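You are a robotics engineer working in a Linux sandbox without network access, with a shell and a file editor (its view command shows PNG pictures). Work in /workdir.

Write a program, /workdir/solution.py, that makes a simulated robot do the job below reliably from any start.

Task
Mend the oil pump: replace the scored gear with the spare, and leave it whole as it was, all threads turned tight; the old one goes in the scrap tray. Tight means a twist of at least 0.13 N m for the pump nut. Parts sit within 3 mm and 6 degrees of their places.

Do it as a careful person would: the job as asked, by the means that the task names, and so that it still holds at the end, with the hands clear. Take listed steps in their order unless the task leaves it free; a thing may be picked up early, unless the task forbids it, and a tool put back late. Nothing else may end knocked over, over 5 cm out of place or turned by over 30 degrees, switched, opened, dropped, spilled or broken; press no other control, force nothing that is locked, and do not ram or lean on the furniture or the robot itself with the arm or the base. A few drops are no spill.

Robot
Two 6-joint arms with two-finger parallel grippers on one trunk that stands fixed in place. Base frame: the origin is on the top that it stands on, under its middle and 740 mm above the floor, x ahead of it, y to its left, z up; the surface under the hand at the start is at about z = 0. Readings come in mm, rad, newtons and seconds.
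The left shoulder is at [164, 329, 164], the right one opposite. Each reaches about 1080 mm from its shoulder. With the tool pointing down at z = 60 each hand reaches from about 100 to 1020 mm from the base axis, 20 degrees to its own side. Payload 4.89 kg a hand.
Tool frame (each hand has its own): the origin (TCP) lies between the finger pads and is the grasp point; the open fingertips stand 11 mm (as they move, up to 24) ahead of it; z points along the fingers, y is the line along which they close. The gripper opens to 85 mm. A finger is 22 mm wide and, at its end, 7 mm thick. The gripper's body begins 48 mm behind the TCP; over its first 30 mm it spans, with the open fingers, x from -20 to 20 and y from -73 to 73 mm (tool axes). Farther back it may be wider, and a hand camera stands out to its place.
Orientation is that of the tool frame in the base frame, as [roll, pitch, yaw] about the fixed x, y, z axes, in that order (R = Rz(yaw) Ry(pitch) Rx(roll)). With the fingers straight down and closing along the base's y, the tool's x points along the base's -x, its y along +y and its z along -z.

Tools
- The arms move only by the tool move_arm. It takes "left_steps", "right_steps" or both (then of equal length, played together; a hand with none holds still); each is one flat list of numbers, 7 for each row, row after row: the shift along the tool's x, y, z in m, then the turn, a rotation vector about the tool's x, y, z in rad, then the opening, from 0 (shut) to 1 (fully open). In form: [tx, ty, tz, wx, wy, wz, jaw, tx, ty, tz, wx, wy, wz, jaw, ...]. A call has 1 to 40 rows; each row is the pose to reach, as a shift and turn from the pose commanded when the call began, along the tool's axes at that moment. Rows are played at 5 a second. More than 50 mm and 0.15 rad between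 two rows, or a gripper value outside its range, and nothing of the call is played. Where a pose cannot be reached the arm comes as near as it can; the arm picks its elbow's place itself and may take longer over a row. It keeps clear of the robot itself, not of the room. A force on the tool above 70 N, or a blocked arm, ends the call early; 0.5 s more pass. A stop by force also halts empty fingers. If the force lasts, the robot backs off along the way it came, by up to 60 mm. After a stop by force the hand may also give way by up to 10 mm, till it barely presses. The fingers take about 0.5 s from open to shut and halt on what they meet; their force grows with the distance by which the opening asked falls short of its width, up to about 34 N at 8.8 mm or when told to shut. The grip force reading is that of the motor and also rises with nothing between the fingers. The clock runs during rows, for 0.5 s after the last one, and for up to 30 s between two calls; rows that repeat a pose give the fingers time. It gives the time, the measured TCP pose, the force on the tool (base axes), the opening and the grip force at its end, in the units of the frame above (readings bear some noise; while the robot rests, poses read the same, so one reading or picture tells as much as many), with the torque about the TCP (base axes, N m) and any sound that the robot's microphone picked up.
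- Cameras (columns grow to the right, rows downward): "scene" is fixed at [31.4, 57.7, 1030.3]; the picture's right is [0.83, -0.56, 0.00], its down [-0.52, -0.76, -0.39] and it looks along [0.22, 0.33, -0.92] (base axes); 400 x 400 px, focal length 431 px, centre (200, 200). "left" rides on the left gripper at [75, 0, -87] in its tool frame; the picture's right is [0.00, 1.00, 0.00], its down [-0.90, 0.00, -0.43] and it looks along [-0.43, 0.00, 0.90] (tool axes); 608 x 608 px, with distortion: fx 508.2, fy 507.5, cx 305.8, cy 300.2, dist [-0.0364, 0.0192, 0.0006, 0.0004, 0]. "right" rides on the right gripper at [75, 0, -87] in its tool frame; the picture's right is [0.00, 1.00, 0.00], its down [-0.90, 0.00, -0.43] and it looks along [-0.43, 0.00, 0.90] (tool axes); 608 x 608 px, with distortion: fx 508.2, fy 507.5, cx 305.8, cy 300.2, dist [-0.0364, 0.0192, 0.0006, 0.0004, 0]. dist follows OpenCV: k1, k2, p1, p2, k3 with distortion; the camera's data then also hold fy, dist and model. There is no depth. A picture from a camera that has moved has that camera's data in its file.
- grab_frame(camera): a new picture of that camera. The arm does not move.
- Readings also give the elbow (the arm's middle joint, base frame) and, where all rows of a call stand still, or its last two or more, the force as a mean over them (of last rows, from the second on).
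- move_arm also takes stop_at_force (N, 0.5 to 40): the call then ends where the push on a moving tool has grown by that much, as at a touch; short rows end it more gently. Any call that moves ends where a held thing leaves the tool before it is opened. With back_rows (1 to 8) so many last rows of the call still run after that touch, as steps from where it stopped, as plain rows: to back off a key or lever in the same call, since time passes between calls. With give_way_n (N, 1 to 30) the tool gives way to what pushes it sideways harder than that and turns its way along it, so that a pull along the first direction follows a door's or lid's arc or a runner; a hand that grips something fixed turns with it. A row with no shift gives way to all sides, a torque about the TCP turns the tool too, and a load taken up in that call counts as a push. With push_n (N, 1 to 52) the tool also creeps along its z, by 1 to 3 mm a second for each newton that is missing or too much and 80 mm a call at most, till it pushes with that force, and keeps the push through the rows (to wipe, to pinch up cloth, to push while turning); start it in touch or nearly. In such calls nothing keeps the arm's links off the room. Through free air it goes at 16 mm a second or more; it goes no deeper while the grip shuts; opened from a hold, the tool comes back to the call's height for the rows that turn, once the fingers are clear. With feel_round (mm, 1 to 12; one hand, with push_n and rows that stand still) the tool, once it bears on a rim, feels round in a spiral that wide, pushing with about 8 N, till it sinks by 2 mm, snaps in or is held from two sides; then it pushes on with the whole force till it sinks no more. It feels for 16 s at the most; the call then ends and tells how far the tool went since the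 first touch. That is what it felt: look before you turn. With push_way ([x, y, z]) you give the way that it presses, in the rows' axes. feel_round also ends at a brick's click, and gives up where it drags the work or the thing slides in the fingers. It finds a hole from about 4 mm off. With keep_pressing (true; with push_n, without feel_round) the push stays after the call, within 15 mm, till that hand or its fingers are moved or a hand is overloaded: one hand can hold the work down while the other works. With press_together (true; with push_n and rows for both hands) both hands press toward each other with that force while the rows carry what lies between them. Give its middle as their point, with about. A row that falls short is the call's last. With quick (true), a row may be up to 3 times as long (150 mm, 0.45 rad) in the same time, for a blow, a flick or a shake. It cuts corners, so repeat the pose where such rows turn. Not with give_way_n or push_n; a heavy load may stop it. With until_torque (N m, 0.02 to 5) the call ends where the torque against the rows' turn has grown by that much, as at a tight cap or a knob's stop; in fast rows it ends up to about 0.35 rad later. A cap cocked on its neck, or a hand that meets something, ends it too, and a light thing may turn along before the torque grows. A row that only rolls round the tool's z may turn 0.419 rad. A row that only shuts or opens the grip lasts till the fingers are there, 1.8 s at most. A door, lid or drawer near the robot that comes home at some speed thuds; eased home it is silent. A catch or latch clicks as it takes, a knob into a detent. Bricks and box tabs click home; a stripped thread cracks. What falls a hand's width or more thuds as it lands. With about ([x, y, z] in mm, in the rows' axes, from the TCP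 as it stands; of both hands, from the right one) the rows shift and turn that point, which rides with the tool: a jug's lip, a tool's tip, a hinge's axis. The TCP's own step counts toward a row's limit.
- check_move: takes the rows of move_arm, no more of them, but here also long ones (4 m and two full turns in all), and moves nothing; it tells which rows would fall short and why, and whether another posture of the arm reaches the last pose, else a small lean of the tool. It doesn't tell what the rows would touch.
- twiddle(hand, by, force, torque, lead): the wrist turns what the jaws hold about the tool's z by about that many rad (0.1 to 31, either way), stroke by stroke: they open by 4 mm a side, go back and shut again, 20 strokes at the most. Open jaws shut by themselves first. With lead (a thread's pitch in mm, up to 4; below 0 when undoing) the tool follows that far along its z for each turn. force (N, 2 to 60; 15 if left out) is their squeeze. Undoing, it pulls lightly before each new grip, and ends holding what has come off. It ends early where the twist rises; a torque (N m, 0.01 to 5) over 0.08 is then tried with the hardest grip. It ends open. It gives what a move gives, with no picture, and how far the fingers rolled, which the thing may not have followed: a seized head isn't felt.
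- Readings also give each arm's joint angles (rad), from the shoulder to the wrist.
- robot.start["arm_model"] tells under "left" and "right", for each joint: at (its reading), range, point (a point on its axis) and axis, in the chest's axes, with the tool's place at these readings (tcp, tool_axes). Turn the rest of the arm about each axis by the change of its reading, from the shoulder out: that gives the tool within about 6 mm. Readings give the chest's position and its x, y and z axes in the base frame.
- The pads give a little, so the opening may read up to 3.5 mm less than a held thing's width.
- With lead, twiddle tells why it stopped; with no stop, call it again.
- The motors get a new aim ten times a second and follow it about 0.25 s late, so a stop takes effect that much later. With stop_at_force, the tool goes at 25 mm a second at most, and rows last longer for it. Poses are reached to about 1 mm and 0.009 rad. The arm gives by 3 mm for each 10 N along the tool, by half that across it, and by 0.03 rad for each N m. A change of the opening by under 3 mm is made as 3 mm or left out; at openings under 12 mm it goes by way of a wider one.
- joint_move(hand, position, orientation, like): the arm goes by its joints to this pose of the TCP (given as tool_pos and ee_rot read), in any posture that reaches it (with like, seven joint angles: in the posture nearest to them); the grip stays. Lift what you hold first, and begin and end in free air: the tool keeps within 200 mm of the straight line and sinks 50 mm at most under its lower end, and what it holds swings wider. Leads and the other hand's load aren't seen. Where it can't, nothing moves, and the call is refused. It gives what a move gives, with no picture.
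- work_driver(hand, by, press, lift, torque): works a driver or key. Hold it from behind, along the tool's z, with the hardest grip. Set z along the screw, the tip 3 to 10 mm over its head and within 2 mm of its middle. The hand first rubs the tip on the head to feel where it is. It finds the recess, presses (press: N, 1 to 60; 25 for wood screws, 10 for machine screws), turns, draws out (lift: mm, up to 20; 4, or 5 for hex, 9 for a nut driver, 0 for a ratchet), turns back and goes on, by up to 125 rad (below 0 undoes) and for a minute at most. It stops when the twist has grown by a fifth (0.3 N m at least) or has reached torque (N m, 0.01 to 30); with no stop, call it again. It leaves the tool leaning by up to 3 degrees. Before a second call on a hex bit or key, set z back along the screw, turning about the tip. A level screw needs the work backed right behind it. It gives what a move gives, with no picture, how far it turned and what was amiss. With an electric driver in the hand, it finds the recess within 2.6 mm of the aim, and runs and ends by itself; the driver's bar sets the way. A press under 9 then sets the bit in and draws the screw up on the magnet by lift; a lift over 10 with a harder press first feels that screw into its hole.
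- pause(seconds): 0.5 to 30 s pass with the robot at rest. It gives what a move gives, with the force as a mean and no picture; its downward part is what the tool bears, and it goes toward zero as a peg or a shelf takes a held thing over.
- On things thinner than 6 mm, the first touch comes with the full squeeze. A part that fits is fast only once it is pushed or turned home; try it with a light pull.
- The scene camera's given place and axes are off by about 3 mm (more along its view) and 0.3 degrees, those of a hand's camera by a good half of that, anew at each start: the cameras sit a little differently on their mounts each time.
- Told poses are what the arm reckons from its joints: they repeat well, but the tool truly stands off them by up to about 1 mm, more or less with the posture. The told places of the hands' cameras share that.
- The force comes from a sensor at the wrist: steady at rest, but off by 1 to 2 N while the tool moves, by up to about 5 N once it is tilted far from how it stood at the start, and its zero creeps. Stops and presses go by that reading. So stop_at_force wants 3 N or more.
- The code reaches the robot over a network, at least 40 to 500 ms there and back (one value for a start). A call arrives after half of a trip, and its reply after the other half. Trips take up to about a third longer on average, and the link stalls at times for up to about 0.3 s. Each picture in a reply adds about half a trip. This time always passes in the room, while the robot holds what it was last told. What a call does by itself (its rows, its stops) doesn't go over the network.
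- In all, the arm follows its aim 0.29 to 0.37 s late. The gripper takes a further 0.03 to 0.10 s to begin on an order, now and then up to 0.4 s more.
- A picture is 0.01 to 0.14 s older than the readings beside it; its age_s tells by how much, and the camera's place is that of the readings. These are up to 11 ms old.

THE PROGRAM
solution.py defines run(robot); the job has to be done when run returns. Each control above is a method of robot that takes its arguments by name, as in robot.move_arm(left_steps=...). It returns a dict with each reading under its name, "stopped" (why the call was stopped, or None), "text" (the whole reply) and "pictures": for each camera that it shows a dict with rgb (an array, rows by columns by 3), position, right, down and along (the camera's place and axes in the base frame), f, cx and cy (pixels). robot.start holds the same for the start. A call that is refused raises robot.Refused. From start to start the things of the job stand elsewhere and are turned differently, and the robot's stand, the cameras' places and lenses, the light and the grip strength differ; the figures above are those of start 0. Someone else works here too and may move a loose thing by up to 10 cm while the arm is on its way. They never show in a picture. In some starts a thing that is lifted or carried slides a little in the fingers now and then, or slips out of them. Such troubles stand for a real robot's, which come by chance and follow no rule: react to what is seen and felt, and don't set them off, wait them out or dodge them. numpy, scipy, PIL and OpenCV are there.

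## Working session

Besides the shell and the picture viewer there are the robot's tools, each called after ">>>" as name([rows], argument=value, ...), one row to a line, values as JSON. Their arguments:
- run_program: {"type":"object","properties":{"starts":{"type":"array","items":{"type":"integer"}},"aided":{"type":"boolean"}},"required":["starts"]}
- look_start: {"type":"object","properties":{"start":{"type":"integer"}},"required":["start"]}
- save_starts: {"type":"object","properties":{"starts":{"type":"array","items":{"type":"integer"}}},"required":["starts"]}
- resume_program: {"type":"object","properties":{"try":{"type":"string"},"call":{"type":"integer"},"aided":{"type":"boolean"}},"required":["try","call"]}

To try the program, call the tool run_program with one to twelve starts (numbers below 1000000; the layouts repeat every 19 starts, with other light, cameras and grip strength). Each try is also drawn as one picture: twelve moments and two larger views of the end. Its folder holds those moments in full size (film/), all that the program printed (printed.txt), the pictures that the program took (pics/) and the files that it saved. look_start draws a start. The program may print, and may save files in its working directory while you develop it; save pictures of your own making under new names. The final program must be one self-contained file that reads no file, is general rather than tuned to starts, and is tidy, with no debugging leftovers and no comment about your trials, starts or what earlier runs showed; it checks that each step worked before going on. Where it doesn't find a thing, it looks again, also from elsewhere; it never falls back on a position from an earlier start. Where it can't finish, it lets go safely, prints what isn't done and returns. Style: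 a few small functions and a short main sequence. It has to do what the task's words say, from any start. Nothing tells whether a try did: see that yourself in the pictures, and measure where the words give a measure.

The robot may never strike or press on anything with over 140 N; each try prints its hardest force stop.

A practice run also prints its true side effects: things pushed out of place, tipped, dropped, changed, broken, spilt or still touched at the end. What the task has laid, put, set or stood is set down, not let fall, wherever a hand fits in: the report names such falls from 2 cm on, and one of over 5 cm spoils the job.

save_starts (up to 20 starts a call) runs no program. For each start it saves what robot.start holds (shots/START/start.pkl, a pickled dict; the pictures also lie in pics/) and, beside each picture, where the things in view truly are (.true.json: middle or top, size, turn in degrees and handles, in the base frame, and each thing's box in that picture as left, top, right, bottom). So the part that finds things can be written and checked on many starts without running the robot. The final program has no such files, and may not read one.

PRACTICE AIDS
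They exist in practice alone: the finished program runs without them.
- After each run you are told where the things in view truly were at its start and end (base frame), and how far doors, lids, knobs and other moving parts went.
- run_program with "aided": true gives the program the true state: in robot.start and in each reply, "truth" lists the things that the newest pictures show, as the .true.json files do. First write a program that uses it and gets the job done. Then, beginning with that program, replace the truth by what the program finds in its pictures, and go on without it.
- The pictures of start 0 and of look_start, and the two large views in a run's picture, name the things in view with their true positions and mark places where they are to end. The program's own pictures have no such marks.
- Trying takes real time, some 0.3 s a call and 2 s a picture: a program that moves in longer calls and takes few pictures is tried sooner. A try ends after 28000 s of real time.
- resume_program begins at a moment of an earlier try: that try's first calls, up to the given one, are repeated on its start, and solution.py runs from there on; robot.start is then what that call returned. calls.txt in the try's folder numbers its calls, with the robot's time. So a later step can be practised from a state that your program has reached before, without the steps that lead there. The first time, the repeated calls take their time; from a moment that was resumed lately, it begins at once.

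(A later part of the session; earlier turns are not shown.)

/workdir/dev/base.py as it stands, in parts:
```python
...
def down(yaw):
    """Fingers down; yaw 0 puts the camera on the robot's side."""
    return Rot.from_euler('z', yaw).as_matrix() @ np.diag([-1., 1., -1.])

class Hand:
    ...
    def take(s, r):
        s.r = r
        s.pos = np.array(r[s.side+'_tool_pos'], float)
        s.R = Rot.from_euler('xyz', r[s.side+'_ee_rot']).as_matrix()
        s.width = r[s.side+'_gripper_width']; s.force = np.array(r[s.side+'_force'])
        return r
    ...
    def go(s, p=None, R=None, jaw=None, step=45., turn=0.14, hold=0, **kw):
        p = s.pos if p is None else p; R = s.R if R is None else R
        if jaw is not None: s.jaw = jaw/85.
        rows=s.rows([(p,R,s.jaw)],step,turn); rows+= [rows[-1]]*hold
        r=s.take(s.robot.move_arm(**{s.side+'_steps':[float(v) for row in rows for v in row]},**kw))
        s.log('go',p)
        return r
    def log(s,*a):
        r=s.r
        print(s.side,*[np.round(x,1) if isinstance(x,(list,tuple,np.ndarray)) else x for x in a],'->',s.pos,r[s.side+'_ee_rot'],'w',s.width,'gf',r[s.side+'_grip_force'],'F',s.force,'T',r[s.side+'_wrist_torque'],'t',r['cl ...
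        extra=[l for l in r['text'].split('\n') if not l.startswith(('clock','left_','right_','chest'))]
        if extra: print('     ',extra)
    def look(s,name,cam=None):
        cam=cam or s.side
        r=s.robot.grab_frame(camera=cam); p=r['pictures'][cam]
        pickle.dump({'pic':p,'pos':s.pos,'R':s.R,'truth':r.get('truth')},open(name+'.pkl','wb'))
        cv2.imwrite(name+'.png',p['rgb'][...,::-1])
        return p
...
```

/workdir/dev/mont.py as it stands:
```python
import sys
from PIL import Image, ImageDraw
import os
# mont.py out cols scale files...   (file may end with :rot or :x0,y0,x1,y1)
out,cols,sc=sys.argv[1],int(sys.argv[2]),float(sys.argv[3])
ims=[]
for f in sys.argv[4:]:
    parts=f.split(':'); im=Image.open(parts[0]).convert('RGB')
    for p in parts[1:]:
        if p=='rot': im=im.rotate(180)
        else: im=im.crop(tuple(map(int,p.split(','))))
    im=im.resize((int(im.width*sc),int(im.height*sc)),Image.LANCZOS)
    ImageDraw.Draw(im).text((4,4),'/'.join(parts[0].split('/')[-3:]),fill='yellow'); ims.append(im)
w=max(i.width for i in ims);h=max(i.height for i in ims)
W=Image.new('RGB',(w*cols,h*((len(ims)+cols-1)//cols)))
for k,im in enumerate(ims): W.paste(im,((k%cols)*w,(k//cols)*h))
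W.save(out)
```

>>> run_program(starts=[1], aided=true)

```text
start 1: the program ran to its end; ended at 184 s after 56 calls; force stops 0; side effects: none; picture: runs/004_start1/film.png
truly, at the start (base frame, mm): spare middle [245.0, 124.0, 29.0], turned 112.0 degrees; pump end plate middle [350.0, 55.0, 81.0], turned -90.0 degrees; scrap tray top [390.0, 315.0, 4.0], turned -90.0 degrees; leaflet middle [603.0, 126.0, 133.0], turned -85.0 degrees; scrap tray middle [390.0, 315.0, 13.0], turned -90.0 degrees; leaflet middle [589.0, -375.0, 133.0], turned -90.0 degrees; starter motor middle [949.0, -111.0, 182.0], turned -100.0 degrees; outlet holder middle [255.0, -190.0, 40.0], turned -90.0 degrees
truly, at the end (base frame, mm): spare middle [245.0, 124.0, 29.0], turned 112.0 degrees; pump end plate middle [350.0, 55.0, 81.0], turned -90.0 degrees; pump nut middle [350.0, 115.0, 96.0], turned -92.0 degrees; scrap tray top [390.0, 315.0, 4.0], turned -90.0 degrees; gear block middle [260.0, 255.0, 12.0], turned -90.0 degrees; scrap tray middle [390.0, 315.0, 13.0], turned -90.0 degrees; leaflet middle [603.0, 126.0, 133.0], turned -85.0 degrees; outlet holder middle [255.0, -190.0, 40.0], turned -90.0 degrees; outlet holder middle [255.0, -265.0, 40.0], turned -90.0 degrees
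0, -295.0, 558.1], 'fingers rolled': -6.283, 'strokes': 3, 'pictures': {}}
right tw -> [350.  115.  115.3] [3.136, -0.007, -0.016] w 26.4 gf 0.1 F [-0.2  0.2  0. ] T [-0.03, -0.03, -0.02] t 150.1 stop None pics []
      ['fingers rolled: -6.283', 'strokes: 3']
      T {'name': 'spare', 'centre': [245.0, 124.0, 29.0], 'size': [39.0, 38.0, 58.0], 'yaw': 112.0, 'tilt': 0, 'foot_top_z': [0.0, 58.0]}
      T {'name': 'pump end plate', 'centre': [350.0, 55.0, 81.0], 'size': [150.0, 56.0, 22.0], 'yaw': -90.0, 'tilt': 0, 'foot_top_z': [71.0, 92.0]}
      T {'name': 'pump nut', 'centre': [350.0, 115.0, 95.0], 'size': [21.0, 21.0, 15.0], 'yaw': -91.0, 'tilt': 0, 'foot_top_z': [87.0, 102.0]}
      T {'name': 'gear block', 'centre': [260.0, 255.0, 12.0], 'size': [60.0, 60.0, 24.0], 'yaw': -90.0, 'tilt': 0, 'foot_top_z': [0.0, 24.0]}
{'stopped': None, 'clock': 150.1, 'right_tool_pos': [350.0, 115.0, 115.3], 'right_ee_rot': [3.136, -0.007, -0.016], 'right_force': [-0.2, 0.2, 0.0], 'right_mean force': [-0.07, 0.32, -0.07], 'right_wrist_torque': [-0.03, -0.03, -0.02], 'right_gripper_width': 26.4, 'right_grip_force': 0.1, 'right_joint angles': [0.855, 0.38, 0.0, 1.73, 2.11, 1.58, -2.271], 'right_elbow': [158.1, -295.9, 559.0], 'fingers rolled': -6.283, 'strokes': 3, 'pictures': {}}
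right tw -> [350.1 114.9 116.1] [3.141, -0.01, -0.024] w 26.4 gf 0.0 F [-0.1  0.4 -0.2] T [-0.07, -0.01, -0.01] t 184.0 stop None pics []
      ['fingers rolled: -6.283', 'strokes: 3']
      T {'name': 'spare', 'centre': [245.0, 124.0, 29.0], 'size': [39.0, 38.0, 58.0], 'yaw': 112.0, 'tilt': 0, 'foot_top_z': [0.0, 58.0]}
      T {'name': 'pump end plate', 'centre': [350.0, 55.0, 81.0], 'size': [150.0, 56.0, 22.0], 'yaw': -90.0, 'tilt': 0, 'foot_top_z': [71.0, 92.0]}
      T {'name': 'pump nut', 'centre': [350.0, 115.0, 96.0], 'size': [21.0, 21.0, 15.0], 'yaw': -92.0, 'tilt': 0, 'foot_top_z': [89.0, 104.0]}
      T {'name': 'gear block', 'centre': [260.0, 255.0, 12.0], 'size': [60.0, 60.0, 24.0], 'yaw': -90.0, 'tilt': 0, 'foot_top_z': [0.0, 24.0]}
{'stopped': None, 'clock': 184.0, 'right_tool_pos': [350.1, 114.9, 116.1], 'right_ee_rot': [3.141, -0.01, -0.024], 'right_force': [-0.1, 0.4, -0.2], 'right_mean force': [-0.09, 0.32, -0.23], 'right_wrist_torque': [-0.07, -0.01, -0.01], 'right_gripper_width': 26.4, 'right_grip_force': 0.0, 'right_joint angles': [0.855, 0.377, 0.0, 1.735, 2.119, 1.578, -2.262], 'right_elbow': [156.9, -298.0, 559.1], 'fingers rolled': -6.283, 'strokes': 3, 'pictures': {}}
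```

```bash
cd /workdir; d=$(ls -d runs/* | tail -1); grep -v "joints allow a turn about the tool's z of: \[[-0-9., ]*\]\"\]$" $d/printed.txt | cut -c1-600
```

```text
right go [330  55 330] -> [329.5  54.7 329.5] [-3.14, 0.004, 3.142] w 85.2 gf 0.1 F [-0.1  0.4 -0.9] T [-0.06, -0.01, -0.01] t 1.9 stop None pics []
right go [220   0  60] -> [219.2   0.5  60.8] [-3.142, 0.0, -3.142] w 85.2 gf 0.2 F [ 0.3  0.6 -0.1] T [-0.07, 0.03, 0.01] t 4.5 stop None pics []
right go [220   0  30] -> [219.9   0.5  29.8] [-3.14, 0.0, -3.142] w 85.2 gf 0.0 F [-0.7  0.5 -0.2] T [-0.08, -0.1, 0.0] t 5.4 stop None pics []
right go [220   0   0] -> [219.6   0.5  10.7] [-3.142, 0.0, -3.142] w 85.2 gf 0.4 F [0.4 0.1 0.2] T [0.0, 0.03, 0.01] t 8.4 stop stopped in row 12 (right hand): the force on the tool changed by as much as was asked; the commanded pose now lies on the row's line, as far along as the tool got pics []
      ["right joints allow a turn about the tool's z of: [2.094, -3.84]", "stopped in row 12 (right hand): the force on the tool changed by as much as was asked; the commanded pose now lies on the row's line, as far along as the tool got"]
right pause -> [219.6   0.5  10.7] [-3.142, 0.0, -3.142] w 85.2 gf 0.2 F [ 0.4  0.2 -0.2] T [-0.03, 0.04, 0.01] t 9.5 stop None pics []
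right go [220   0  60] -> [220.9  -0.6  60.5] [-3.142, 0.001, -3.142] w 85.2 gf 0.1 F [-0.1 -0.2 -0.3] T [0.03, 0.0, -0.01] t 10.6 stop None pics []
right go [220   0  60] -> [219.7   0.6  59.7] [-3.141, -0.005, 3.142] w 60.5 gf 0.1 F [-0.4  0.1 -0.3] T [-0.04, -0.06, 0.01] t 12.0 stop None pics []
right go [220   0  30] -> [219.9  -0.3  30.3] [-3.141, -0.005, 3.142] w 60.5 gf 0.0 F [-0.2  0.2  0. ] T [-0.03, -0.02, 0.02] t 12.9 stop None pics []
right go [220   0   0] -> [220.4  -0.5  18.5] [-3.141, 0.004, -3.141] w 60.5 gf 0.0 F [0.8 0.  0.8] T [0.04, 0.11, 0.0] t 15.2 stop stopped in row 9 (right hand): the force on the tool changed by as much as was asked; the commanded pose now lies on the row's line, as far along as the tool got pics []
      ["right joints allow a turn about the tool's z of: [2.094, -3.84]", "stopped in row 9 (right hand): the force on the tool changed by as much as was asked; the commanded pose now lies on the row's line, as far along as the tool got"]
right pause -> [220.3  -0.5  18.6] [-3.141, 0.004, -3.141] w 60.5 gf 0.0 F [0.4 0.2 0.8] T [0.0, 0.07, 0.0] t 16.3 stop None pics []
right go [220   0  60] -> [219.6   0.7  60. ] [3.136, -0.002, -3.142] w 60.5 gf 0.1 F [-0.2 -0.8  0. ] T [0.12, -0.03, -0.02] t 17.2 stop None pics []
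right go [220   0  60] -> [220.7  -0.4  60.1] [-3.136, -0.002, -3.142] w 40.3 gf 0.1 F [ 0.1  0.1 -0.4] T [-0.03, 0.02, -0.02] t 18.5 stop None pics []
right go [220   0  30] -> [219.9  -0.6  29.6] [3.14, 0.003, -3.142] w 40.3 gf 0.1 F [-0.5 -0.3 -0.4] T [0.03, -0.06, 0.0] t 19.5 stop None pics []
right go [220   0   0] -> [219.6   0.4  22.4] [3.14, 0.005, -3.142] w 40.3 gf 0.7 F [0.6 0.2 1.2] T [-0.04, 0.06, 0.0] t 21.3 stop stopped in row 6 (right hand): the force on the tool changed by as much as was asked; the commanded pose now lies on the row's line, as far along as the tool got pics []
      ["right joints allow a turn about the tool's z of: [2.094, -3.84]", "stopped in row 6 (right hand): the force on the tool changed by as much as was asked; the commanded pose now lies on the row's line, as far along as the tool got"]
right pause -> [219.5   0.4  22.4] [3.138, 0.005, -3.142] w 40.3 gf 0.5 F [0.4 0.  0.9] T [-0.03, 0.04, 0.01] t 22.3 stop None pics []
right go [220   0  60] -> [219.9  -0.5  59.6] [3.138, -0.004, -3.141] w 40.3 gf 0.0 F [ 0.   0.4 -0.6] T [-0.07, 0.01, -0.01] t 23.3 stop None pics []
right go [220   0  60] -> [220.8   0.7  60.4] [-3.136, -0.003, 3.141] w 25.2 gf 0.0 F [ 0.4  0.2 -0.3] T [-0.04, 0.05, 0.0] t 24.6 stop None pics []
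right go [220   0  30] -> [219.8  -0.5  30. ] [-3.14, 0.002, -3.141] w 25.2 gf 0.1 F [ 0.   0.  -0.5] T [0.01, 0.01, 0.0] t 25.5 stop None pics []
right go [220   0   0] -> [219.8  -0.4  23.6] [3.142, 0.0, -3.141] w 25.2 gf 0.1 F [0.  0.1 0.8] T [-0.02, 0.01, 0.0] t 27.2 stop stopped in row 6 (right hand): the force on the tool changed by as much as was asked; the commanded pose now lies on the row's line, as far along as the tool got pics []
      ["right joints allow a turn about the tool's z of: [2.094, -3.84]", "stopped in row 6 (right hand): the force on the tool changed by as much as was asked; the commanded pose now lies on the row's line, as far along as the tool got"]
right pause -> [219.8  -0.4  23.6] [3.142, 0.0, -3.141] w 25.2 gf 0.1 F [0.  0.3 0.5] T [-0.05, 0.0, 0.0] t 28.3 stop None pics []
right go [220   0  60] -> [219.5   0.4  60.2] [3.14, 0.002, -3.141] w 25.2 gf 0.0 F [ 0.2  0.5 -0.8] T [-0.08, 0.02, -0.01] t 29.2 stop None pics []
right go [220   0  60] -> [220.4  -0.4  60.2] [3.142, 0.002, -3.141] w 17.3 gf 0.1 F [ 0.1 -0.2 -0.8] T [0.01, 0.01, 0.0] t 30.6 stop None pics []
right go [220   0  30] -> [219.4   0.3  29.8] [3.142, 0.0, -3.141] w 17.3 gf 0.1 F [-0.1  0.7  0. ] T [-0.09, -0.01, 0.0] t 31.5 stop None pics []
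right go [220   0   0] -> [219.7   0.3  24. ] [3.142, 0.0, -3.141] w 17.3 gf 0.1 F [-0.3  0.1  0.8] T [-0.02, -0.03, 0.0] t 33.1 stop stopped in row 5 (right hand): the force on the tool changed by as much as was asked; the commanded pose now lies on the row's line, as far along as the tool got pics []
      ["right joints allow a turn about the tool's z of: [2.094, -3.84]", "stopped in row 5 (right hand): the force on the tool changed by as much as was asked; the commanded pose now lies on the row's line, as far along as the tool got"]
right pause -> [219.7   0.3  24. ] [3.142, 0.002, -3.141] w 17.3 gf 0.0 F [-0.4 -0.2  0.3] T [0.02, -0.04, 0.0] t 34.1 stop None pics []
right go [220   0  60] -> [220.   -0.7  60.2] [3.14, 0.002, -3.141] w 17.3 gf 0.0 F [-0.2 -0.2 -1. ] T [0.04, -0.04, -0.02] t 35.1 stop None pics []
right go [220   0  60] -> [220.1   0.3  60.3] [3.14, -0.007, 3.142] w 12.5 gf 0.1 F [-0.2 -0.3 -0.8] T [0.03, -0.03, -0.02] t 37.1 stop None pics []
right go [220   0  30] -> [220.1   0.4  29.6] [3.142, 0.002, -3.141] w 12.5 gf 0.0 F [ 0.2 -0.2 -0.3] T [0.03, 0.03, 0.01] t 38.0 stop None pics []
right go [220   0   0] -> [220.2   0.6  24.1] [3.142, 0.0, -3.141] w 12.5 gf 0.0 F [-0.2  0.5  0.7] T [-0.07, 0.0, 0.01] t 39.6 stop stopped in row 5 (right hand): the force on the tool changed by as much as was asked; the commanded pose now lies on the row's line, as far along as the tool got pics []
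      ["right joints allow a turn about the tool's z of: [2.094, -3.84]", "stopped in row 5 (right hand): the force on the tool changed by as much as was asked; the commanded pose now lies on the row's line, as far along as the tool got"]
right pause -> [220.2   0.6  24.1] [3.14, 0.002, -3.141] w 12.5 gf 0.1 F [0.2 0.  0.1] T [-0.01, 0.04, 0.01] t 40.7 stop None pics []
right go [220   0  60] -> [ 2.20e+02 -2.00e-01  5.99e+01] [3.14, 0.002, -3.141] w 12.5 gf 0.0 F [ 0.1  0.  -0.6] T [-0.02, 0.01, -0.02] t 41.6 stop None pics []
right go [220   0  60] -> [ 2.201e+02 -1.000e-01  6.000e+01] [-3.135, 0.002, -3.141] w 0.0 gf 16.3 F [-0.3 -0.3 -0.4] T [0.03, -0.04, -0.02] t 42.9 stop None pics []
right go [220   0  30] -> [2.204e+02 2.000e-01 3.070e+01] [3.14, -0.007, 3.141] w 0.0 gf 16.8 F [ 0.3  0.  -0.4] T [-0.01, 0.06, -0.01] t 43.9 stop None pics []
right go [220   0   0] -> [220.1  -0.3  23.8] [3.14, -0.007, 3.141] w 0.0 gf 16.2 F [0.9 0.7 0.4] T [-0.09, 0.11, -0.01] t 45.5 stop stopped in row 5 (right hand): the force on the tool changed by as much as was asked; the commanded pose now lies on the row's line, as far along as the tool got pics []
      ["right joints allow a turn about the tool's z of: [2.094, -3.84]", "stopped in row 5 (right hand): the force on the tool changed by as much as was asked; the commanded pose now lies on the row's line, as far along as the tool got"]
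right pause -> [220.1  -0.3  23.9] [3.14, -0.007, 3.141] w 0.0 gf 16.4 F [ 0.8  0.4 -0.1] T [-0.06, 0.1, 0.0] t 46.6 stop None pics []
right go [220   0  60] -> [219.8   0.3  59.5] [3.14, 0.002, -3.141] w 0.0 gf 16.2 F [ 0.  -0.2 -0.3] T [0.01, 0.01, -0.01] t 47.5 stop None pics []
right go [220   0 160] -> [219.7   0.3 160.7] [3.138, 0.002, -3.141] w 30.0 gf 0.1 F [ 0.6 -0.3 -0.5] T [0.05, 0.09, -0.01] t 48.9 stop None pics []
right go [350. 115. 160.] -> [351.  114.8 158.6] [-3.133, 0.0, 3.133] w 30.0 gf 0.0 F [ 0.4 -0.1 -0.1] T [0.01, 0.04, 0.0] t 50.4 stop None pics []
right go [350. 115. 160.] -> [349.5 114.4 159.7] [3.14, 0.002, -3.141] w 30.0 gf 0.1 F [ 0.4 -0.4 -0.2] T [0.05, 0.04, -0.01] t 51.4 stop None pics []
      T {'name': 'spare', 'centre': [245.0, 124.0, 29.0], 'size': [39.0, 38.0, 58.0], 'yaw': 112.0, 'tilt': 0, 'foot_top_z': [0.0, 58.0]}
      T {'name': 'pump end plate', 'centre': [350.0, 55.0, 81.0], 'size': [150.0, 56.0, 22.0], 'yaw': -90.0, 'tilt': 0, 'foot_top_z': [71.0, 92.0]}
      T {'name': 'pump nut', 'centre': [350.0, 115.0, 90.0], 'size': [21.0, 21.0, 15.0], 'yaw': -90.0, 'tilt': 0, 'foot_top_z': [83.0, 98.0]}
      T {'name': 'gear block', 'centre': [260.0, 255.0, 12.0], 'size': [60.0, 60.0, 24.0], 'yaw': -90.0, 'tilt': 0, 'foot_top_z': [0.0, 24.0]}
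right go [350. 115. 111.] -> [349.9 115.4 112. ] [3.14, 0.002, -3.141] w 30.0 gf 0.0 F [ 0.2 -1.2 -0.1] T [0.16, 0.03, 0.0] t 54.1 stop None pics []
right go [349.9 115.4 112. ] -> [349.9 114.9 111.9] [3.141, 0.002, -3.141] w 16.8 gf 23.3 F [-0.6 -3.3 -0.2] T [0.06, -0.07, 0.04] t 55.8 stop None pics []
right tw -> [349.9 115.1 113.2] [3.136, 0.002, -0.005] w 26.4 gf 0.0 F [-0.4 -0.2  0. ] T [0.04, -0.06, 0.0] t 81.4 stop None pics []
      ['fingers rolled: -6.283', 'strokes: 3']
      T {'name': 'spare', 'centre': [245.0, 124.0, 29.0], 'size': [39.0, 38.0, 58.0], 'yaw': 112.0, 'tilt': 0, 'foot_top_z': [0.0, 58.0]}
      T {'name': 'pump end plate', 'centre': [350.0, 55.0, 81.0], 'size': [150.0, 56.0, 22.0], 'yaw': -90.0, 'tilt': 0, 'foot_top_z': [71.0, 92.0]}
      T {'name': 'pump nut', 'centre': [350.0, 115.0, 92.0], 'size': [21.0, 21.0, 15.0], 'yaw': -91.0, 'tilt': 0, 'foot_top_z': [84.0, 99.0]}
      T {'name': 'gear block', 'centre': [260.0, 255.0, 12.0], 'size': [60.0, 60.0, 24.0], 'yaw': -90.0, 'tilt': 0, 'foot_top_z': [0.0, 24.0]}
{'stopped': None, 'clock': 81.4, 'right_tool_pos': [349.9, 115.1, 113.2], 'right_ee_rot': [3.136, 0.002, -0.005], 'right_force': [-0.4, -0.2, 0.0], 'right_mean force': [-0.3, -0.18, -0.08], 'right_wrist_torque': [0.04, -0.06, 0.0], 'right_gripper_width': 26.4, 'right_grip_force': 0.0, 'right_joint angles': [0.853, 0.384, 0.0, 1.73, 2.107, 1.573, -2.285], 'right_elbow': [159.0, -295.0, 558.1], 'fingers rolled': -6.283, 'strokes': 3, 'pictures': {}}
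right tw -> [350.7 114.9 114.3] [3.131, -0.002, -0.012] w 26.4 gf 0.0 F [ 0.  -0.4 -0.6] T [0.06, 0.01, -0.01] t 115.6 stop None pics []
      ['fingers rolled: -6.283', 'strokes: 3']
      T {'name': 'spare', 'centre': [245.0, 124.0, 29.0], 'size': [39.0, 38.0, 58.0], 'yaw': 112.0, 'tilt': 0, 'foot_top_z': [0.0, 58.0]}
      T {'name': 'pump end plate', 'centre': [350.0, 55.0, 81.0], 'size': [150.0, 56.0, 22.0], 'yaw': -90.0, 'tilt': 0, 'foot_top_z': [71.0, 92.0]}
      T {'name': 'pump nut', 'centre': [350.0, 115.0, 93.0], 'size': [21.0, 21.0, 15.0], 'yaw': -91.0, 'tilt': 0, 'foot_top_z': [86.0, 101.0]}
      T {'name': 'gear block', 'centre': [260.0, 255.0, 12.0], 'size': [60.0, 60.0, 24.0], 'yaw': -90.0, 'tilt': 0, 'foot_top_z': [0.0, 24.0]}
{'stopped': None, 'clock': 115.6, 'right_tool_pos': [350.7, 114.9, 114.3], 'right_ee_rot': [3.131, -0.002, -0.012], 'right_force': [0.0, -0.4, -0.6], 'right_mean force': [-0.11, -0.36, -0.4], 'right_wrist_torque': [0.06, 0.01, -0.01], 'right_gripper_width': 26.4, 'right_grip_force': 0.0, 'right_joint angles': [0.853, 0.384, 0.0, 1.724, 2.101, 1.578, -2.276], 'right_elbow': [159.0, -295.0, 558.1], 'fingers rolled': -6.283, 'strokes': 3, 'pictures': {}}
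right tw -> [350.  115.  115.3] [3.136, -0.007, -0.016] w 26.4 gf 0.1 F [-0.2  0.2  0. ] T [-0.03, -0.03, -0.02] t 150.1 stop None pics []
      ['fingers rolled: -6.283', 'strokes: 3']
      T {'name': 'spare', 'centre': [245.0, 124.0, 29.0], 'size': [39.0, 38.0, 58.0], 'yaw': 112.0, 'tilt': 0, 'foot_top_z': [0.0, 58.0]}
      T {'name': 'pump end plate', 'centre': [350.0, 55.0, 81.0], 'size': [150.0, 56.0, 22.0], 'yaw': -90.0, 'tilt': 0, 'foot_top_z': [71.0, 92.0]}
      T {'name': 'pump nut', 'centre': [350.0, 115.0, 95.0], 'size': [21.0, 21.0, 15.0], 'yaw': -91.0, 'tilt': 0, 'foot_top_z': [87.0, 102.0]}
      T {'name': 'gear block', 'centre': [260.0, 255.0, 12.0], 'size': [60.0, 60.0, 24.0], 'yaw': -90.0, 'tilt': 0, 'foot_top_z': [0.0, 24.0]}
{'stopped': None, 'clock': 150.1, 'right_tool_pos': [350.0, 115.0, 115.3], 'right_ee_rot': [3.136, -0.007, -0.016], 'right_force': [-0.2, 0.2, 0.0], 'right_mean force': [-0.07, 0.32, -0.07], 'right_wrist_torque': [-0.03, -0.03, -0.02], 'right_gripper_width': 26.4, 'right_grip_force': 0.1, 'right_joint angles': [0.855, 0.38, 0.0, 1.73, 2.11, 1.58, -2.271], 'right_elbow': [158.1, -295.9, 559.0], 'fingers rolled': -6.283, 'strokes': 3, 'pictures': {}}
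right tw -> [350.1 114.9 116.1] [3.141, -0.01, -0.024] w 26.4 gf 0.0 F [-0.1  0.4 -0.2] T [-0.07, -0.01, -0.01] t 184.0 stop None pics []
      ['fingers rolled: -6.283', 'strokes: 3']
      T {'name': 'spare', 'centre': [245.0, 124.0, 29.0], 'size': [39.0, 38.0, 58.0], 'yaw': 112.0, 'tilt': 0, 'foot_top_z': [0.0, 58.0]}
      T {'name': 'pump end plate', 'centre': [350.0, 55.0, 81.0], 'size': [150.0, 56.0, 22.0], 'yaw': -90.0, 'tilt': 0, 'foot_top_z': [71.0, 92.0]}
      T {'name': 'pump nut', 'centre': [350.0, 115.0, 96.0], 'size': [21.0, 21.0, 15.0], 'yaw': -92.0, 'tilt': 0, 'foot_top_z': [89.0, 104.0]}
      T {'name': 'gear block', 'centre': [260.0, 255.0, 12.0], 'size': [60.0, 60.0, 24.0], 'yaw': -90.0, 'tilt': 0, 'foot_top_z': [0.0, 24.0]}
{'stopped': None, 'clock': 184.0, 'right_tool_pos': [350.1, 114.9, 116.1], 'right_ee_rot': [3.141, -0.01, -0.024], 'right_force': [-0.1, 0.4, -0.2], 'right_mean force': [-0.09, 0.32, -0.23], 'right_wrist_torque': [-0.07, -0.01, -0.01], 'right_gripper_width': 26.4, 'right_grip_force': 0.0, 'right_joint angles': [0.855, 0.377, 0.0, 1.735, 2.119, 1.578, -2.262], 'right_elbow': [156.9, -298.0, 559.1], 'fingers rolled': -6.283, 'strokes': 3, 'pictures': {}}
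```

```bash
cd /workdir; python3 - <<'EOF'
s=open('dev/base.py').read()
a=s.index("    def log(s,*a):"); b=s.index("    def look(")
s=s[:a]+'''    def log(s,*a):
        r=s.r; f=lambda v,n=1:'('+' '.join(f'{x:.{n}f}' for x in v)+')'
        e=r[s.side+'_ee_rot']
        extra=[l[:230] for l in r['text'].split('\\n') if not l.startswith(('clock','left_','right_','chest','right joints allow','left joints allow','stopped in row'))]
        print(*[f(x) if isinstance(x,(list,tuple,np.ndarray)) else x for x in a],'->',f(s.pos),'yaw %.2f'%e[2],'w',s.width,'gf',r[s.side+'_grip_force'],'F',f(s.force),'T',f(r[s.side+'_wrist_torque'],2),'t',r['clock'],('STOP '+r['stopped'][:110]) if r['stopped'] else '',*extra)
'''+s[b:]
s=s.replace("        s.log('go',p)\n","        if kw or QUIET==0: s.log('go',p)\n")
s='QUIET=1\n'+s+'''
def show(r,*names):
    for t in r.get('truth',[]):
        if any(n in t['name'] for n in names) and 'centre' in t: print('      T',t['name'],t['centre'],t.get('size'),t.get('yaw'),t.get('tilt'),t.get('foot_top_z'))
'''
open('dev/base.py','w').write(s)
EOF
cat > dev/e3.py <<'EOF'
def run(robot):
    h=Hand(robot,'right')
    P=np.array([350,55,0.])
    for k in range(3):
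        r=h.take(robot.twiddle(hand='right',by=-31,lead=-1.5,force=30)); h.log('tw')
        h.look(f't{k}'); show(robot.grab_frame(camera='right'),'nut')
        if r['right_grip_force']>3: break
    h.jaw=0
    h.go(h.pos+[0,0,50]);h.log('up'); h.look('held');show(robot.grab_frame(camera='right'),'nut')
    R=down(0)
    h.go([300,115,170],down(np.pi/2) if h.r['right_joint angles'][6]>0 else down(-np.pi/2)); h.log('turn')
    h.go([300,115,170],R); h.log('turn'); h.look('held2')
EOF
cat dev/base.py dev/e3.py > solution.py
```

```text
(no output)
```

>>> resume_program(try="runs/004_start1", call=56, aided=true)

```text
start 1: the program ran to its end; ended at 249 s after 9 calls; force stops 0; side effects: gop nut0 is still touched; picture: runs/005_start1/film.png
truly, at the start (base frame, mm): spare middle [245.0, 124.0, 29.0], turned 112.0 degrees; pump end plate middle [350.0, 55.0, 81.0], turned -90.0 degrees; scrap tray top [390.0, 315.0, 4.0], turned -90.0 degrees; leaflet middle [603.0, 126.0, 133.0], turned -85.0 degrees; scrap tray middle [390.0, 315.0, 13.0], turned -90.0 degrees; leaflet middle [589.0, -375.0, 133.0], turned -90.0 degrees; starter motor middle [949.0, -111.0, 182.0], turned -100.0 degrees; outlet holder middle [255.0, -190.0, 40.0], turned -90.0 degrees
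truly, at the end (base frame, mm): spare middle [245.0, 124.0, 29.0], turned 112.0 degrees; pump end plate middle [350.0, 55.0, 81.0], turned -90.0 degrees; pump nut middle [329.0, 117.0, 153.0], turned -44.0 degrees; pump nut middle [350.0, -5.0, 90.0], turned -90.0 degrees; scrap tray top [390.0, 315.0, 4.0], turned -90.0 degrees; gear block middle [260.0, 255.0, 12.0], turned -90.0 degrees; scrap tray middle [390.0, 315.0, 13.0], turned -90.0 degrees; leaflet middle [603.0, 126.0, 133.0], turned -85.0 degrees; outlet holder middle [255.0, -190.0, 40.0], turned -90.0 degrees; outlet holder middle [255.0, -265.0, 40.0], turned -90.0 degrees
tw -> (350.3 114.9 123.4) yaw 0.32 w 16.8 gf 23.4 F (0.3 0.3 0.1) T (-0.05 0.05 -0.03) t 245.1 STOP it has come off its thread and is still held fingers rolled: -12.915 strokes: 5 stopped: it has come off its thread and is still held
      T pump nut [350.0, 115.0, 104.0] [21.0, 21.0, 15.0] -72.0 0 [96.0, 111.0]
up -> (350.2 114.7 173.7) yaw 0.32 w 16.8 gf 23.1 F (-0.5 -0.2 -1.5) T (0.03 -0.07 -0.03) t 246.4 
      T pump nut [350.0, 115.0, 154.0] [21.0, 21.0, 15.0] -72.0 0 [147.0, 162.0]
      T pump nut [350.0, -5.0, 90.0] [21.0, 21.0, 15.0] -90.0 0 [83.0, 98.0]
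turn -> (329.7 115.6 172.3) yaw 0.80 w 16.8 gf 22.9 F (-0.1 0.6 -0.6) T (-0.07 -0.02 -0.02) t 248.2  right hand out of reach, approached as far as the arm can: row 4 (row 4: joint 6 at its end (1 is at the shoulder); short by 2.0 mm and 0.07 rad)
turn -> (328.3 116.6 172.3) yaw 0.80 w 16.8 gf 22.4 F (0.3 0.1 -0.5) T (-0.02 0.04 -0.01) t 249.1  right hand out of reach, approached as far as the arm can: row 1 (row 1: joint 6 at its end (1 is at the shoulder); short by 1.0 mm and 0.14 rad)
```

```bash
cd /workdir; d=runs/005_start1; python3 dev/mont.py pics/m.png 3 1 runs/004_start1/n0.png runs/004_start1/n1.png runs/004_start1/t3.png $d/t0.png $d/held.png $d/held2.png
```

```text
(no output)
```

View /workdir/pics/m.png

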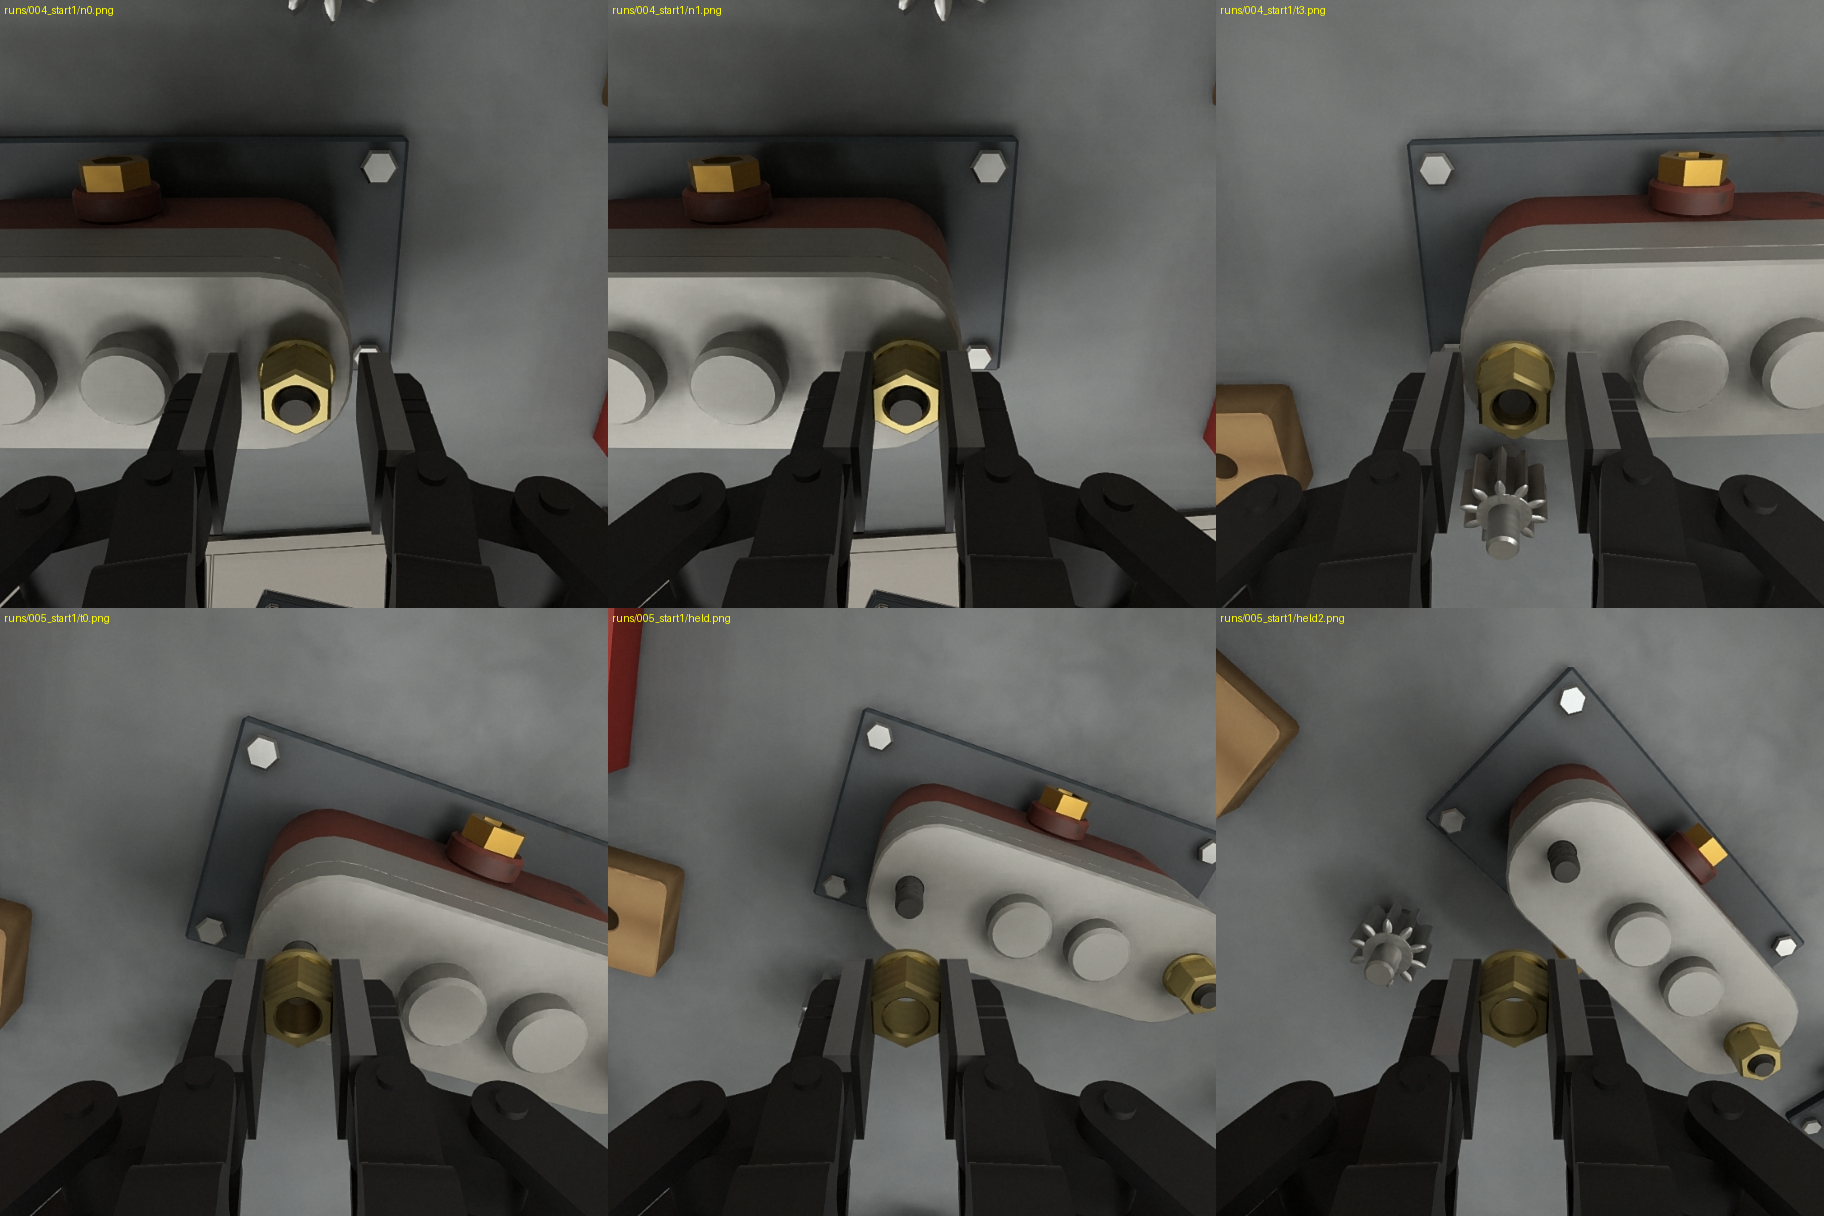

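View /workdir/runs/005_start1/film.png

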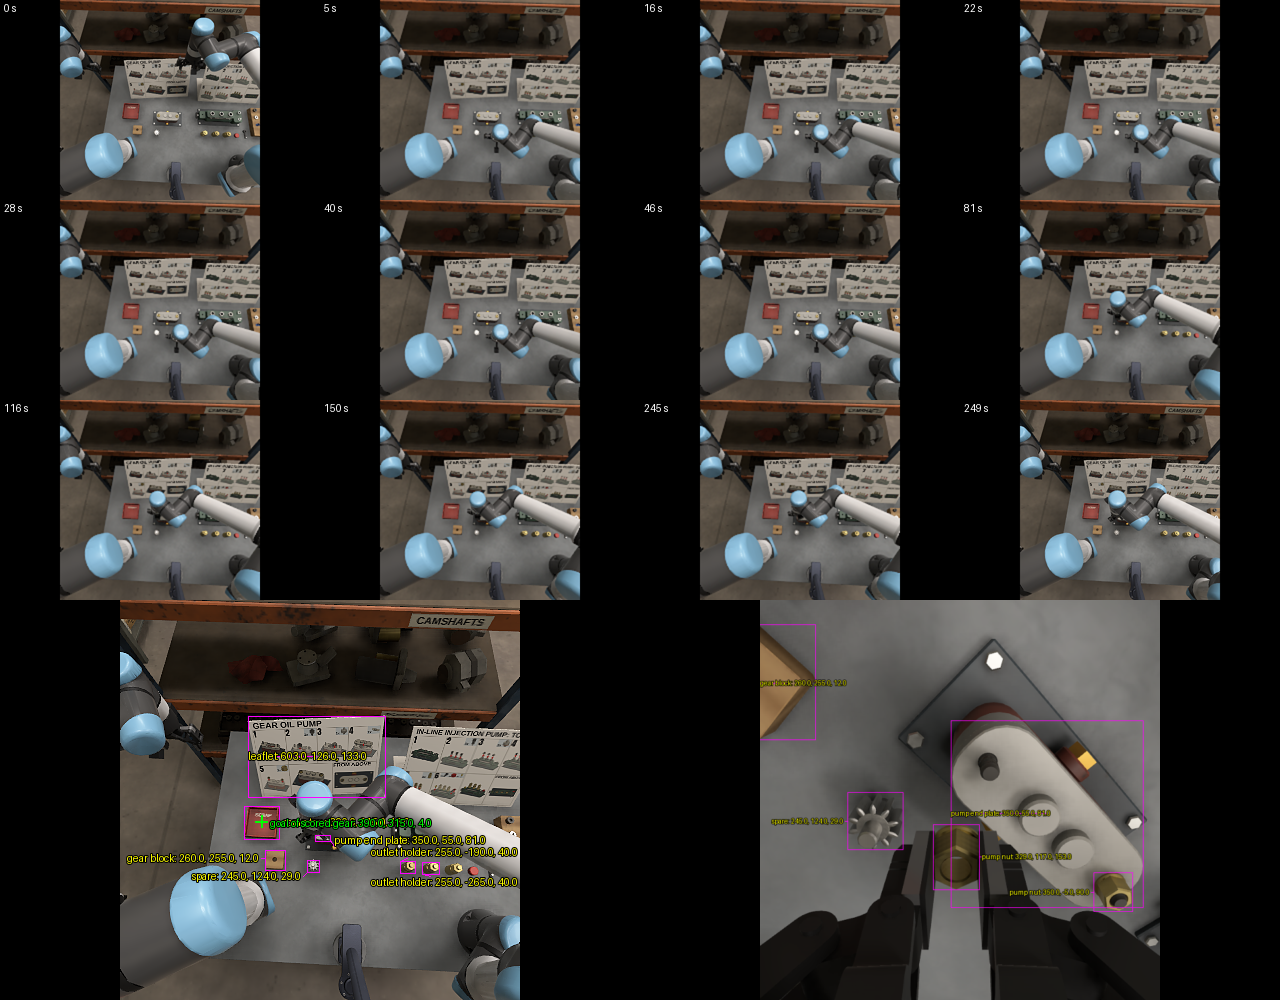

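```bash
cd /workdir; tail -12 runs/005_start1/calls.txt; cat > dev/base.py <<'EOF'
import numpy as np, cv2, pickle
from scipy.spatial.transform import Rotation as Rot
QUIET=1
def down(yaw, pitch=0.):
    """Fingers down; yaw 0 puts the camera on the robot's side."""
    return Rot.from_euler('z', yaw).as_matrix() @ np.diag([-1., 1., -1.]) @ Rot.from_euler('y', pitch).as_matrix()
def F(v,n=1): return '('+' '.join(f'{x:.{n}f}' for x in v)+')'
class Hand:
    def __init__(s, robot, side='right'):
        s.robot, s.side = robot, side
        s.take(robot.start); s.sync(); s.jaw = 0. if s.r[side+'_grip_force']>3 else min(85., s.width)
    def take(s, r):
        s.r = r
        s.pos = np.array(r[s.side+'_tool_pos'], float)
        s.R = Rot.from_euler('xyz', r[s.side+'_ee_rot']).as_matrix()
        q=r[s.side+'_joint angles']; rough=q[0]-q[6]
        y=np.arctan2(-s.R[0,1],s.R[1,1]); s.yaw=y+2*np.pi*np.round((rough-y)/2/np.pi)
        s.width = r[s.side+'_gripper_width']; s.force = np.array(r[s.side+'_force'])
        return r
    def sync(s):
        s.cp, s.cR, s.cyaw = s.pos.copy(), s.R.copy(), s.yaw
        s.cpitch=float(np.arcsin(np.clip(-(down(s.yaw).T@s.R)[2,0],-1,1)))
    def path(s, way, step=45., turn=0.14, **kw):
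        rows=[]; p0,y0,t0=s.cp,s.cyaw,s.cpitch
        for p,y,t,j in way:
            p=np.array(p,float)
            n=int(max(1,np.ceil(np.linalg.norm(p-p0)/step),np.ceil(np.hypot(y-y0,t-t0)/turn)))
            for k in range(1,n+1):
                a=k/n; Rk=down(y0+(y-y0)*a,t0+(t-t0)*a)
                rows.append((p0+(p-p0)*a,Rk,j,y0+(y-y0)*a,t0+(t-t0)*a))
            p0,y0,t0=p,y,t
        while rows:
            part,rows=rows[:40],rows[40:]
            flat=[float(v) for p,R,j,_,_ in part for v in (*(s.cR.T@(p-s.cp)/1000),*Rot.from_matrix(s.cR.T@R).as_rotvec(),j/85.)]
            r=s.take(s.robot.move_arm(**{s.side+'_steps':flat},**kw))
            s.cp,s.cR,s.jaw,s.cyaw,s.cpitch=part[-1]
            if r['stopped'] or 'push_n' in kw or 'give_way_n' in kw or 'out of reach' in r['text']:
                s.sync()
                if r['stopped']: break
        return r
    def go(s, p=None, yaw=None, pitch=None, jaw=None, step=45., turn=0.14, hold=0, **kw):
        w=(s.cp if p is None else p, s.cyaw if yaw is None else yaw, s.cpitch if pitch is None else pitch, s.jaw if jaw is None else jaw)
        r=s.path([w]*(1+hold),step,turn,**kw)
        if kw or QUIET==0 or r['stopped']: s.log('go',w[0])
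        return r
    def log(s,*a):
        r=s.r; f=F
        extra=[l[:260] for l in r['text'].split('\n') if not l.startswith(('clock','left_','right_','chest','right joints allow','left joints allow','stopped'))]
        tl=Rot.from_matrix(down(s.yaw).T@s.R).as_rotvec()
        print(*[f(x) if isinstance(x,(list,tuple,np.ndarray)) else x for x in a],'->',f(s.pos),'yaw %.3f'%s.yaw,f(tl[:2],3),'w',s.width,'gf',r[s.side+'_grip_force'],'F',f(s.force),'T',f(r[s.side+'_wrist_torque'],2),'t',r['clock'],('STOP '+r['stopped'].replace('(right hand)','')[:90]) if r['stopped'] else '',*extra)
    def look(s,name,*names,cam=None):
        cam=cam or s.side
        r=s.robot.grab_frame(camera=cam); p=r['pictures'][cam]
        pickle.dump({'pic':p,'pos':s.pos,'R':s.R,'truth':r.get('truth'),'width':s.width},open(name+'.pkl','wb'))
        cv2.imwrite(name+'.png',p['rgb'][...,::-1]); show(r,*names); s.truth=r.get('truth')
        return p
def truth(r,name):
    return [x for x in r if x['name']==name and 'centre' in x]
def campose(R, target, dist):
    """TCP position so the camera's axis meets target at dist."""
    return np.array(target,float)-R@(np.array([75,0,-87.])+dist*np.array([-0.4306,0,0.9026]))
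def show(r,*names):
    for t in r.get('truth',[]):
        if any(n in t['name'] for n in names) and 'centre' in t: print('      T',t['name'],t['centre'],t.get('size'),t.get('yaw'),t.get('tilt'),t.get('foot_top_z'))
EOF
cat > dev/e4.py <<'EOF'
def run(robot):
    global QUIET
    QUIET=0
    h=Hand(robot,'right')
    P=np.array([350,55,0.])
    h.go(h.cp+[0,0,50],pitch=0)
    h.go([220,40,170],yaw=0)
    h.go([220,40,40]); h.go([220,40,20],step=2,stop_at_force=4)
    h.go(jaw=30,hold=2); h.go([220,40,160]); h.look('a','nut')
    N=P+[0,-60,0]
    q1=h.r['right_joint angles'][0]
    y0=-np.pi/3*2+0.0; y0=-np.pi/3
    h.go(N+[0,0,160],yaw=y0,jaw=28); h.go(N+[0,0,111.5],step=10,stop_at_force=5)
    z=111.5
    for k in range(10):
        h.go(jaw=0,hold=2)
        A=np.pi/3*4
        z+=1.5*A/2/np.pi
        h.go([*N[:2],z],yaw=y0+A,turn=0.40 if k>0 else 0.14)
        h.go([*N[:2],z+2.5],hold=2)
        if h.force[2]>-3: 
            h.look('b','nut'); break
        h.go([*N[:2],z],jaw=28,hold=1)
        h.go(yaw=y0,turn=0.40)
        if k%3==0: h.look('b','nut')
    h.go(h.cp+[0,0,50]); h.look('c','nut')
EOF
cat dev/base.py dev/e4.py > solution.py
```

```text
54 184.0 s twiddle
55 184.1 s grab_frame
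56 184.2 s grab_frame
57 245.1 s twiddle
58 245.1 s grab_frame
59 245.2 s grab_frame
60 246.4 s move_arm
61 246.5 s grab_frame
62 246.6 s grab_frame
63 248.2 s move_arm
64 249.1 s move_arm
65 249.2 s grab_frame
```

>>> resume_program(try="runs/005_start1", call=57, aided=true)

```text
start 1: the program ran to its end; ended at 365 s after 63 calls; force stops 0; side effects: gop nut1 is still touched; picture: runs/006_start1/film.png
truly, at the start (base frame, mm): spare middle [245.0, 124.0, 29.0], turned 112.0 degrees; pump end plate middle [350.0, 55.0, 81.0], turned -90.0 degrees; scrap tray top [390.0, 315.0, 4.0], turned -90.0 degrees; leaflet middle [603.0, 126.0, 133.0], turned -85.0 degrees; scrap tray middle [390.0, 315.0, 13.0], turned -90.0 degrees; leaflet middle [589.0, -375.0, 133.0], turned -90.0 degrees; starter motor middle [949.0, -111.0, 182.0], turned -100.0 degrees; outlet holder middle [255.0, -190.0, 40.0], turned -90.0 degrees
truly, at the end (base frame, mm): spare middle [245.0, 124.0, 29.0], turned 112.0 degrees; pump end plate middle [350.0, 55.0, 81.0], turned -90.0 degrees; pump nut middle [350.0, 115.0, 99.0], turned -76.0 degrees; pump nut middle [349.0, -5.0, 152.0], turned 150.0 degrees; scrap tray top [390.0, 315.0, 4.0], turned -90.0 degrees; outlet holder middle [255.0, -190.0, 40.0], turned -90.0 degrees; leaflet middle [603.0, 126.0, 133.0], turned -85.0 degrees; outlet holder middle [255.0, -265.0, 40.0], turned -90.0 degrees; gear block middle [260.0, 255.0, 12.0], turned -90.0 degrees; scrap tray middle [390.0, 315.0, 13.0], turned -90.0 degrees; outlet holder middle [255.0, -340.0, 40.0], turned -90.0 degrees; leaflet middle [589.0, -375.0, 133.0], turned -90.0 degrees
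) yaw 3.146 (-0.002 -0.001) w 16.8 gf 22.8 F (4.5 1.6 -7.6) T (0.09 -0.25 -0.03) t 333.8 
go (350.0 -5.0 118.5) -> (349.9 -5.1 118.7) yaw 3.137 (-0.002 -0.002) w 28.3 gf 0.0 F (0.2 -0.5 -0.2) T (0.06 0.03 -0.03) t 334.9 
go (350.0 -5.0 118.5) -> (349.9 -5.0 118.4) yaw -1.048 (0.004 -0.004) w 28.3 gf 0.0 F (-0.5 0.2 -0.3) T (-0.04 -0.06 -0.02) t 337.9 
      T pump nut [350.0, -5.0, 97.0] [21.0, 21.0, 15.0] 150.0 0 [90.0, 105.0]
go (350.0 -5.0 118.5) -> (350.1 -4.9 118.5) yaw -1.048 (0.002 -0.004) w 16.8 gf 22.3 F (1.1 1.0 0.2) T (-0.02 -0.03 -0.03) t 339.5 
go (350.0 -5.0 119.5) -> (350.1 -5.3 119.7) yaw 3.142 (0.001 0.002) w 16.8 gf 22.4 F (3.7 0.2 -0.3) T (0.03 0.02 -0.04) t 342.5 
go (350.0 -5.0 122.0) -> (350.2 -5.3 119.7) yaw 3.142 (0.001 -0.000) w 16.8 gf 22.7 F (1.2 0.3 -6.4) T (0.05 0.05 0.01) t 343.8 
go (350.0 -5.0 119.5) -> (349.5 -4.8 119.7) yaw 3.140 (0.001 0.000) w 28.3 gf 0.1 F (-0.4 0.2 0.1) T (-0.03 -0.05 -0.02) t 344.9 
go (350.0 -5.0 119.5) -> (349.6 -4.9 119.3) yaw -1.053 (0.002 -0.005) w 28.3 gf 0.0 F (-0.4 0.2 0.4) T (-0.01 -0.03 -0.03) t 347.9 
go (350.0 -5.0 119.5) -> (349.9 -4.7 119.4) yaw -1.055 (0.000 -0.007) w 16.8 gf 23.5 F (2.0 1.4 0.0) T (-0.01 0.00 -0.03) t 349.4 
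go (350.0 -5.0 120.5) -> (350.2 -5.4 120.3) yaw 3.137 (0.000 -0.002) w 16.8 gf 22.5 F (3.7 0.4 -0.6) T (0.02 0.01 -0.03) t 352.3 
go (350.0 -5.0 123.0) -> (350.1 -5.3 120.3) yaw 3.144 (-0.002 0.002) w 16.8 gf 22.7 F (5.2 2.0 -8.4) T (0.02 -0.06 0.00) t 353.7 
go (350.0 -5.0 120.5) -> (349.5 -5.3 121.0) yaw 3.144 (-0.002 0.002) w 28.3 gf 0.0 F (0.3 0.2 -0.3) T (-0.03 0.06 -0.01) t 354.8 
go (350.0 -5.0 120.5) -> (349.6 -5.3 120.7) yaw -1.046 (0.004 -0.005) w 28.3 gf 0.0 F (-0.7 -0.5 0.6) T (0.07 -0.08 -0.01) t 357.8 
go (350.0 -5.0 120.5) -> (350.0 -5.1 120.8) yaw -1.048 (0.002 -0.005) w 16.8 gf 22.7 F (2.2 0.7 -0.3) T (0.11 -0.03 -0.02) t 359.3 
go (350.0 -5.0 121.5) -> (349.8 -5.2 121.5) yaw 3.135 (-0.000 -0.000) w 16.8 gf 22.6 F (1.0 -0.6 0.0) T (0.08 0.10 -0.02) t 362.2 
go (350.0 -5.0 124.0) -> (349.9 -5.1 124.2) yaw 3.135 (0.002 0.000) w 16.8 gf 22.9 F (-0.6 0.0 -0.2) T (-0.01 -0.10 -0.01) t 363.6 
      T pump nut [350.0, -5.0, 103.0] [21.0, 21.0, 15.0] 150.0 0 [95.0, 110.0]
go (350.0 -5.0 174.0) -> (349.6 -5.4 174.0) yaw 3.135 (0.002 0.000) w 16.8 gf 22.9 F (0.1 -0.2 -1.5) T (0.03 0.03 -0.03) t 364.8 
      T pump nut [350.0, 115.0, 99.0] [21.0, 21.0, 15.0] -76.0 0 [92.0, 107.0]
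      T pump nut [349.0, -5.0, 152.0] [21.0, 21.0, 15.0] 150.0 0 [145.0, 160.0]
```

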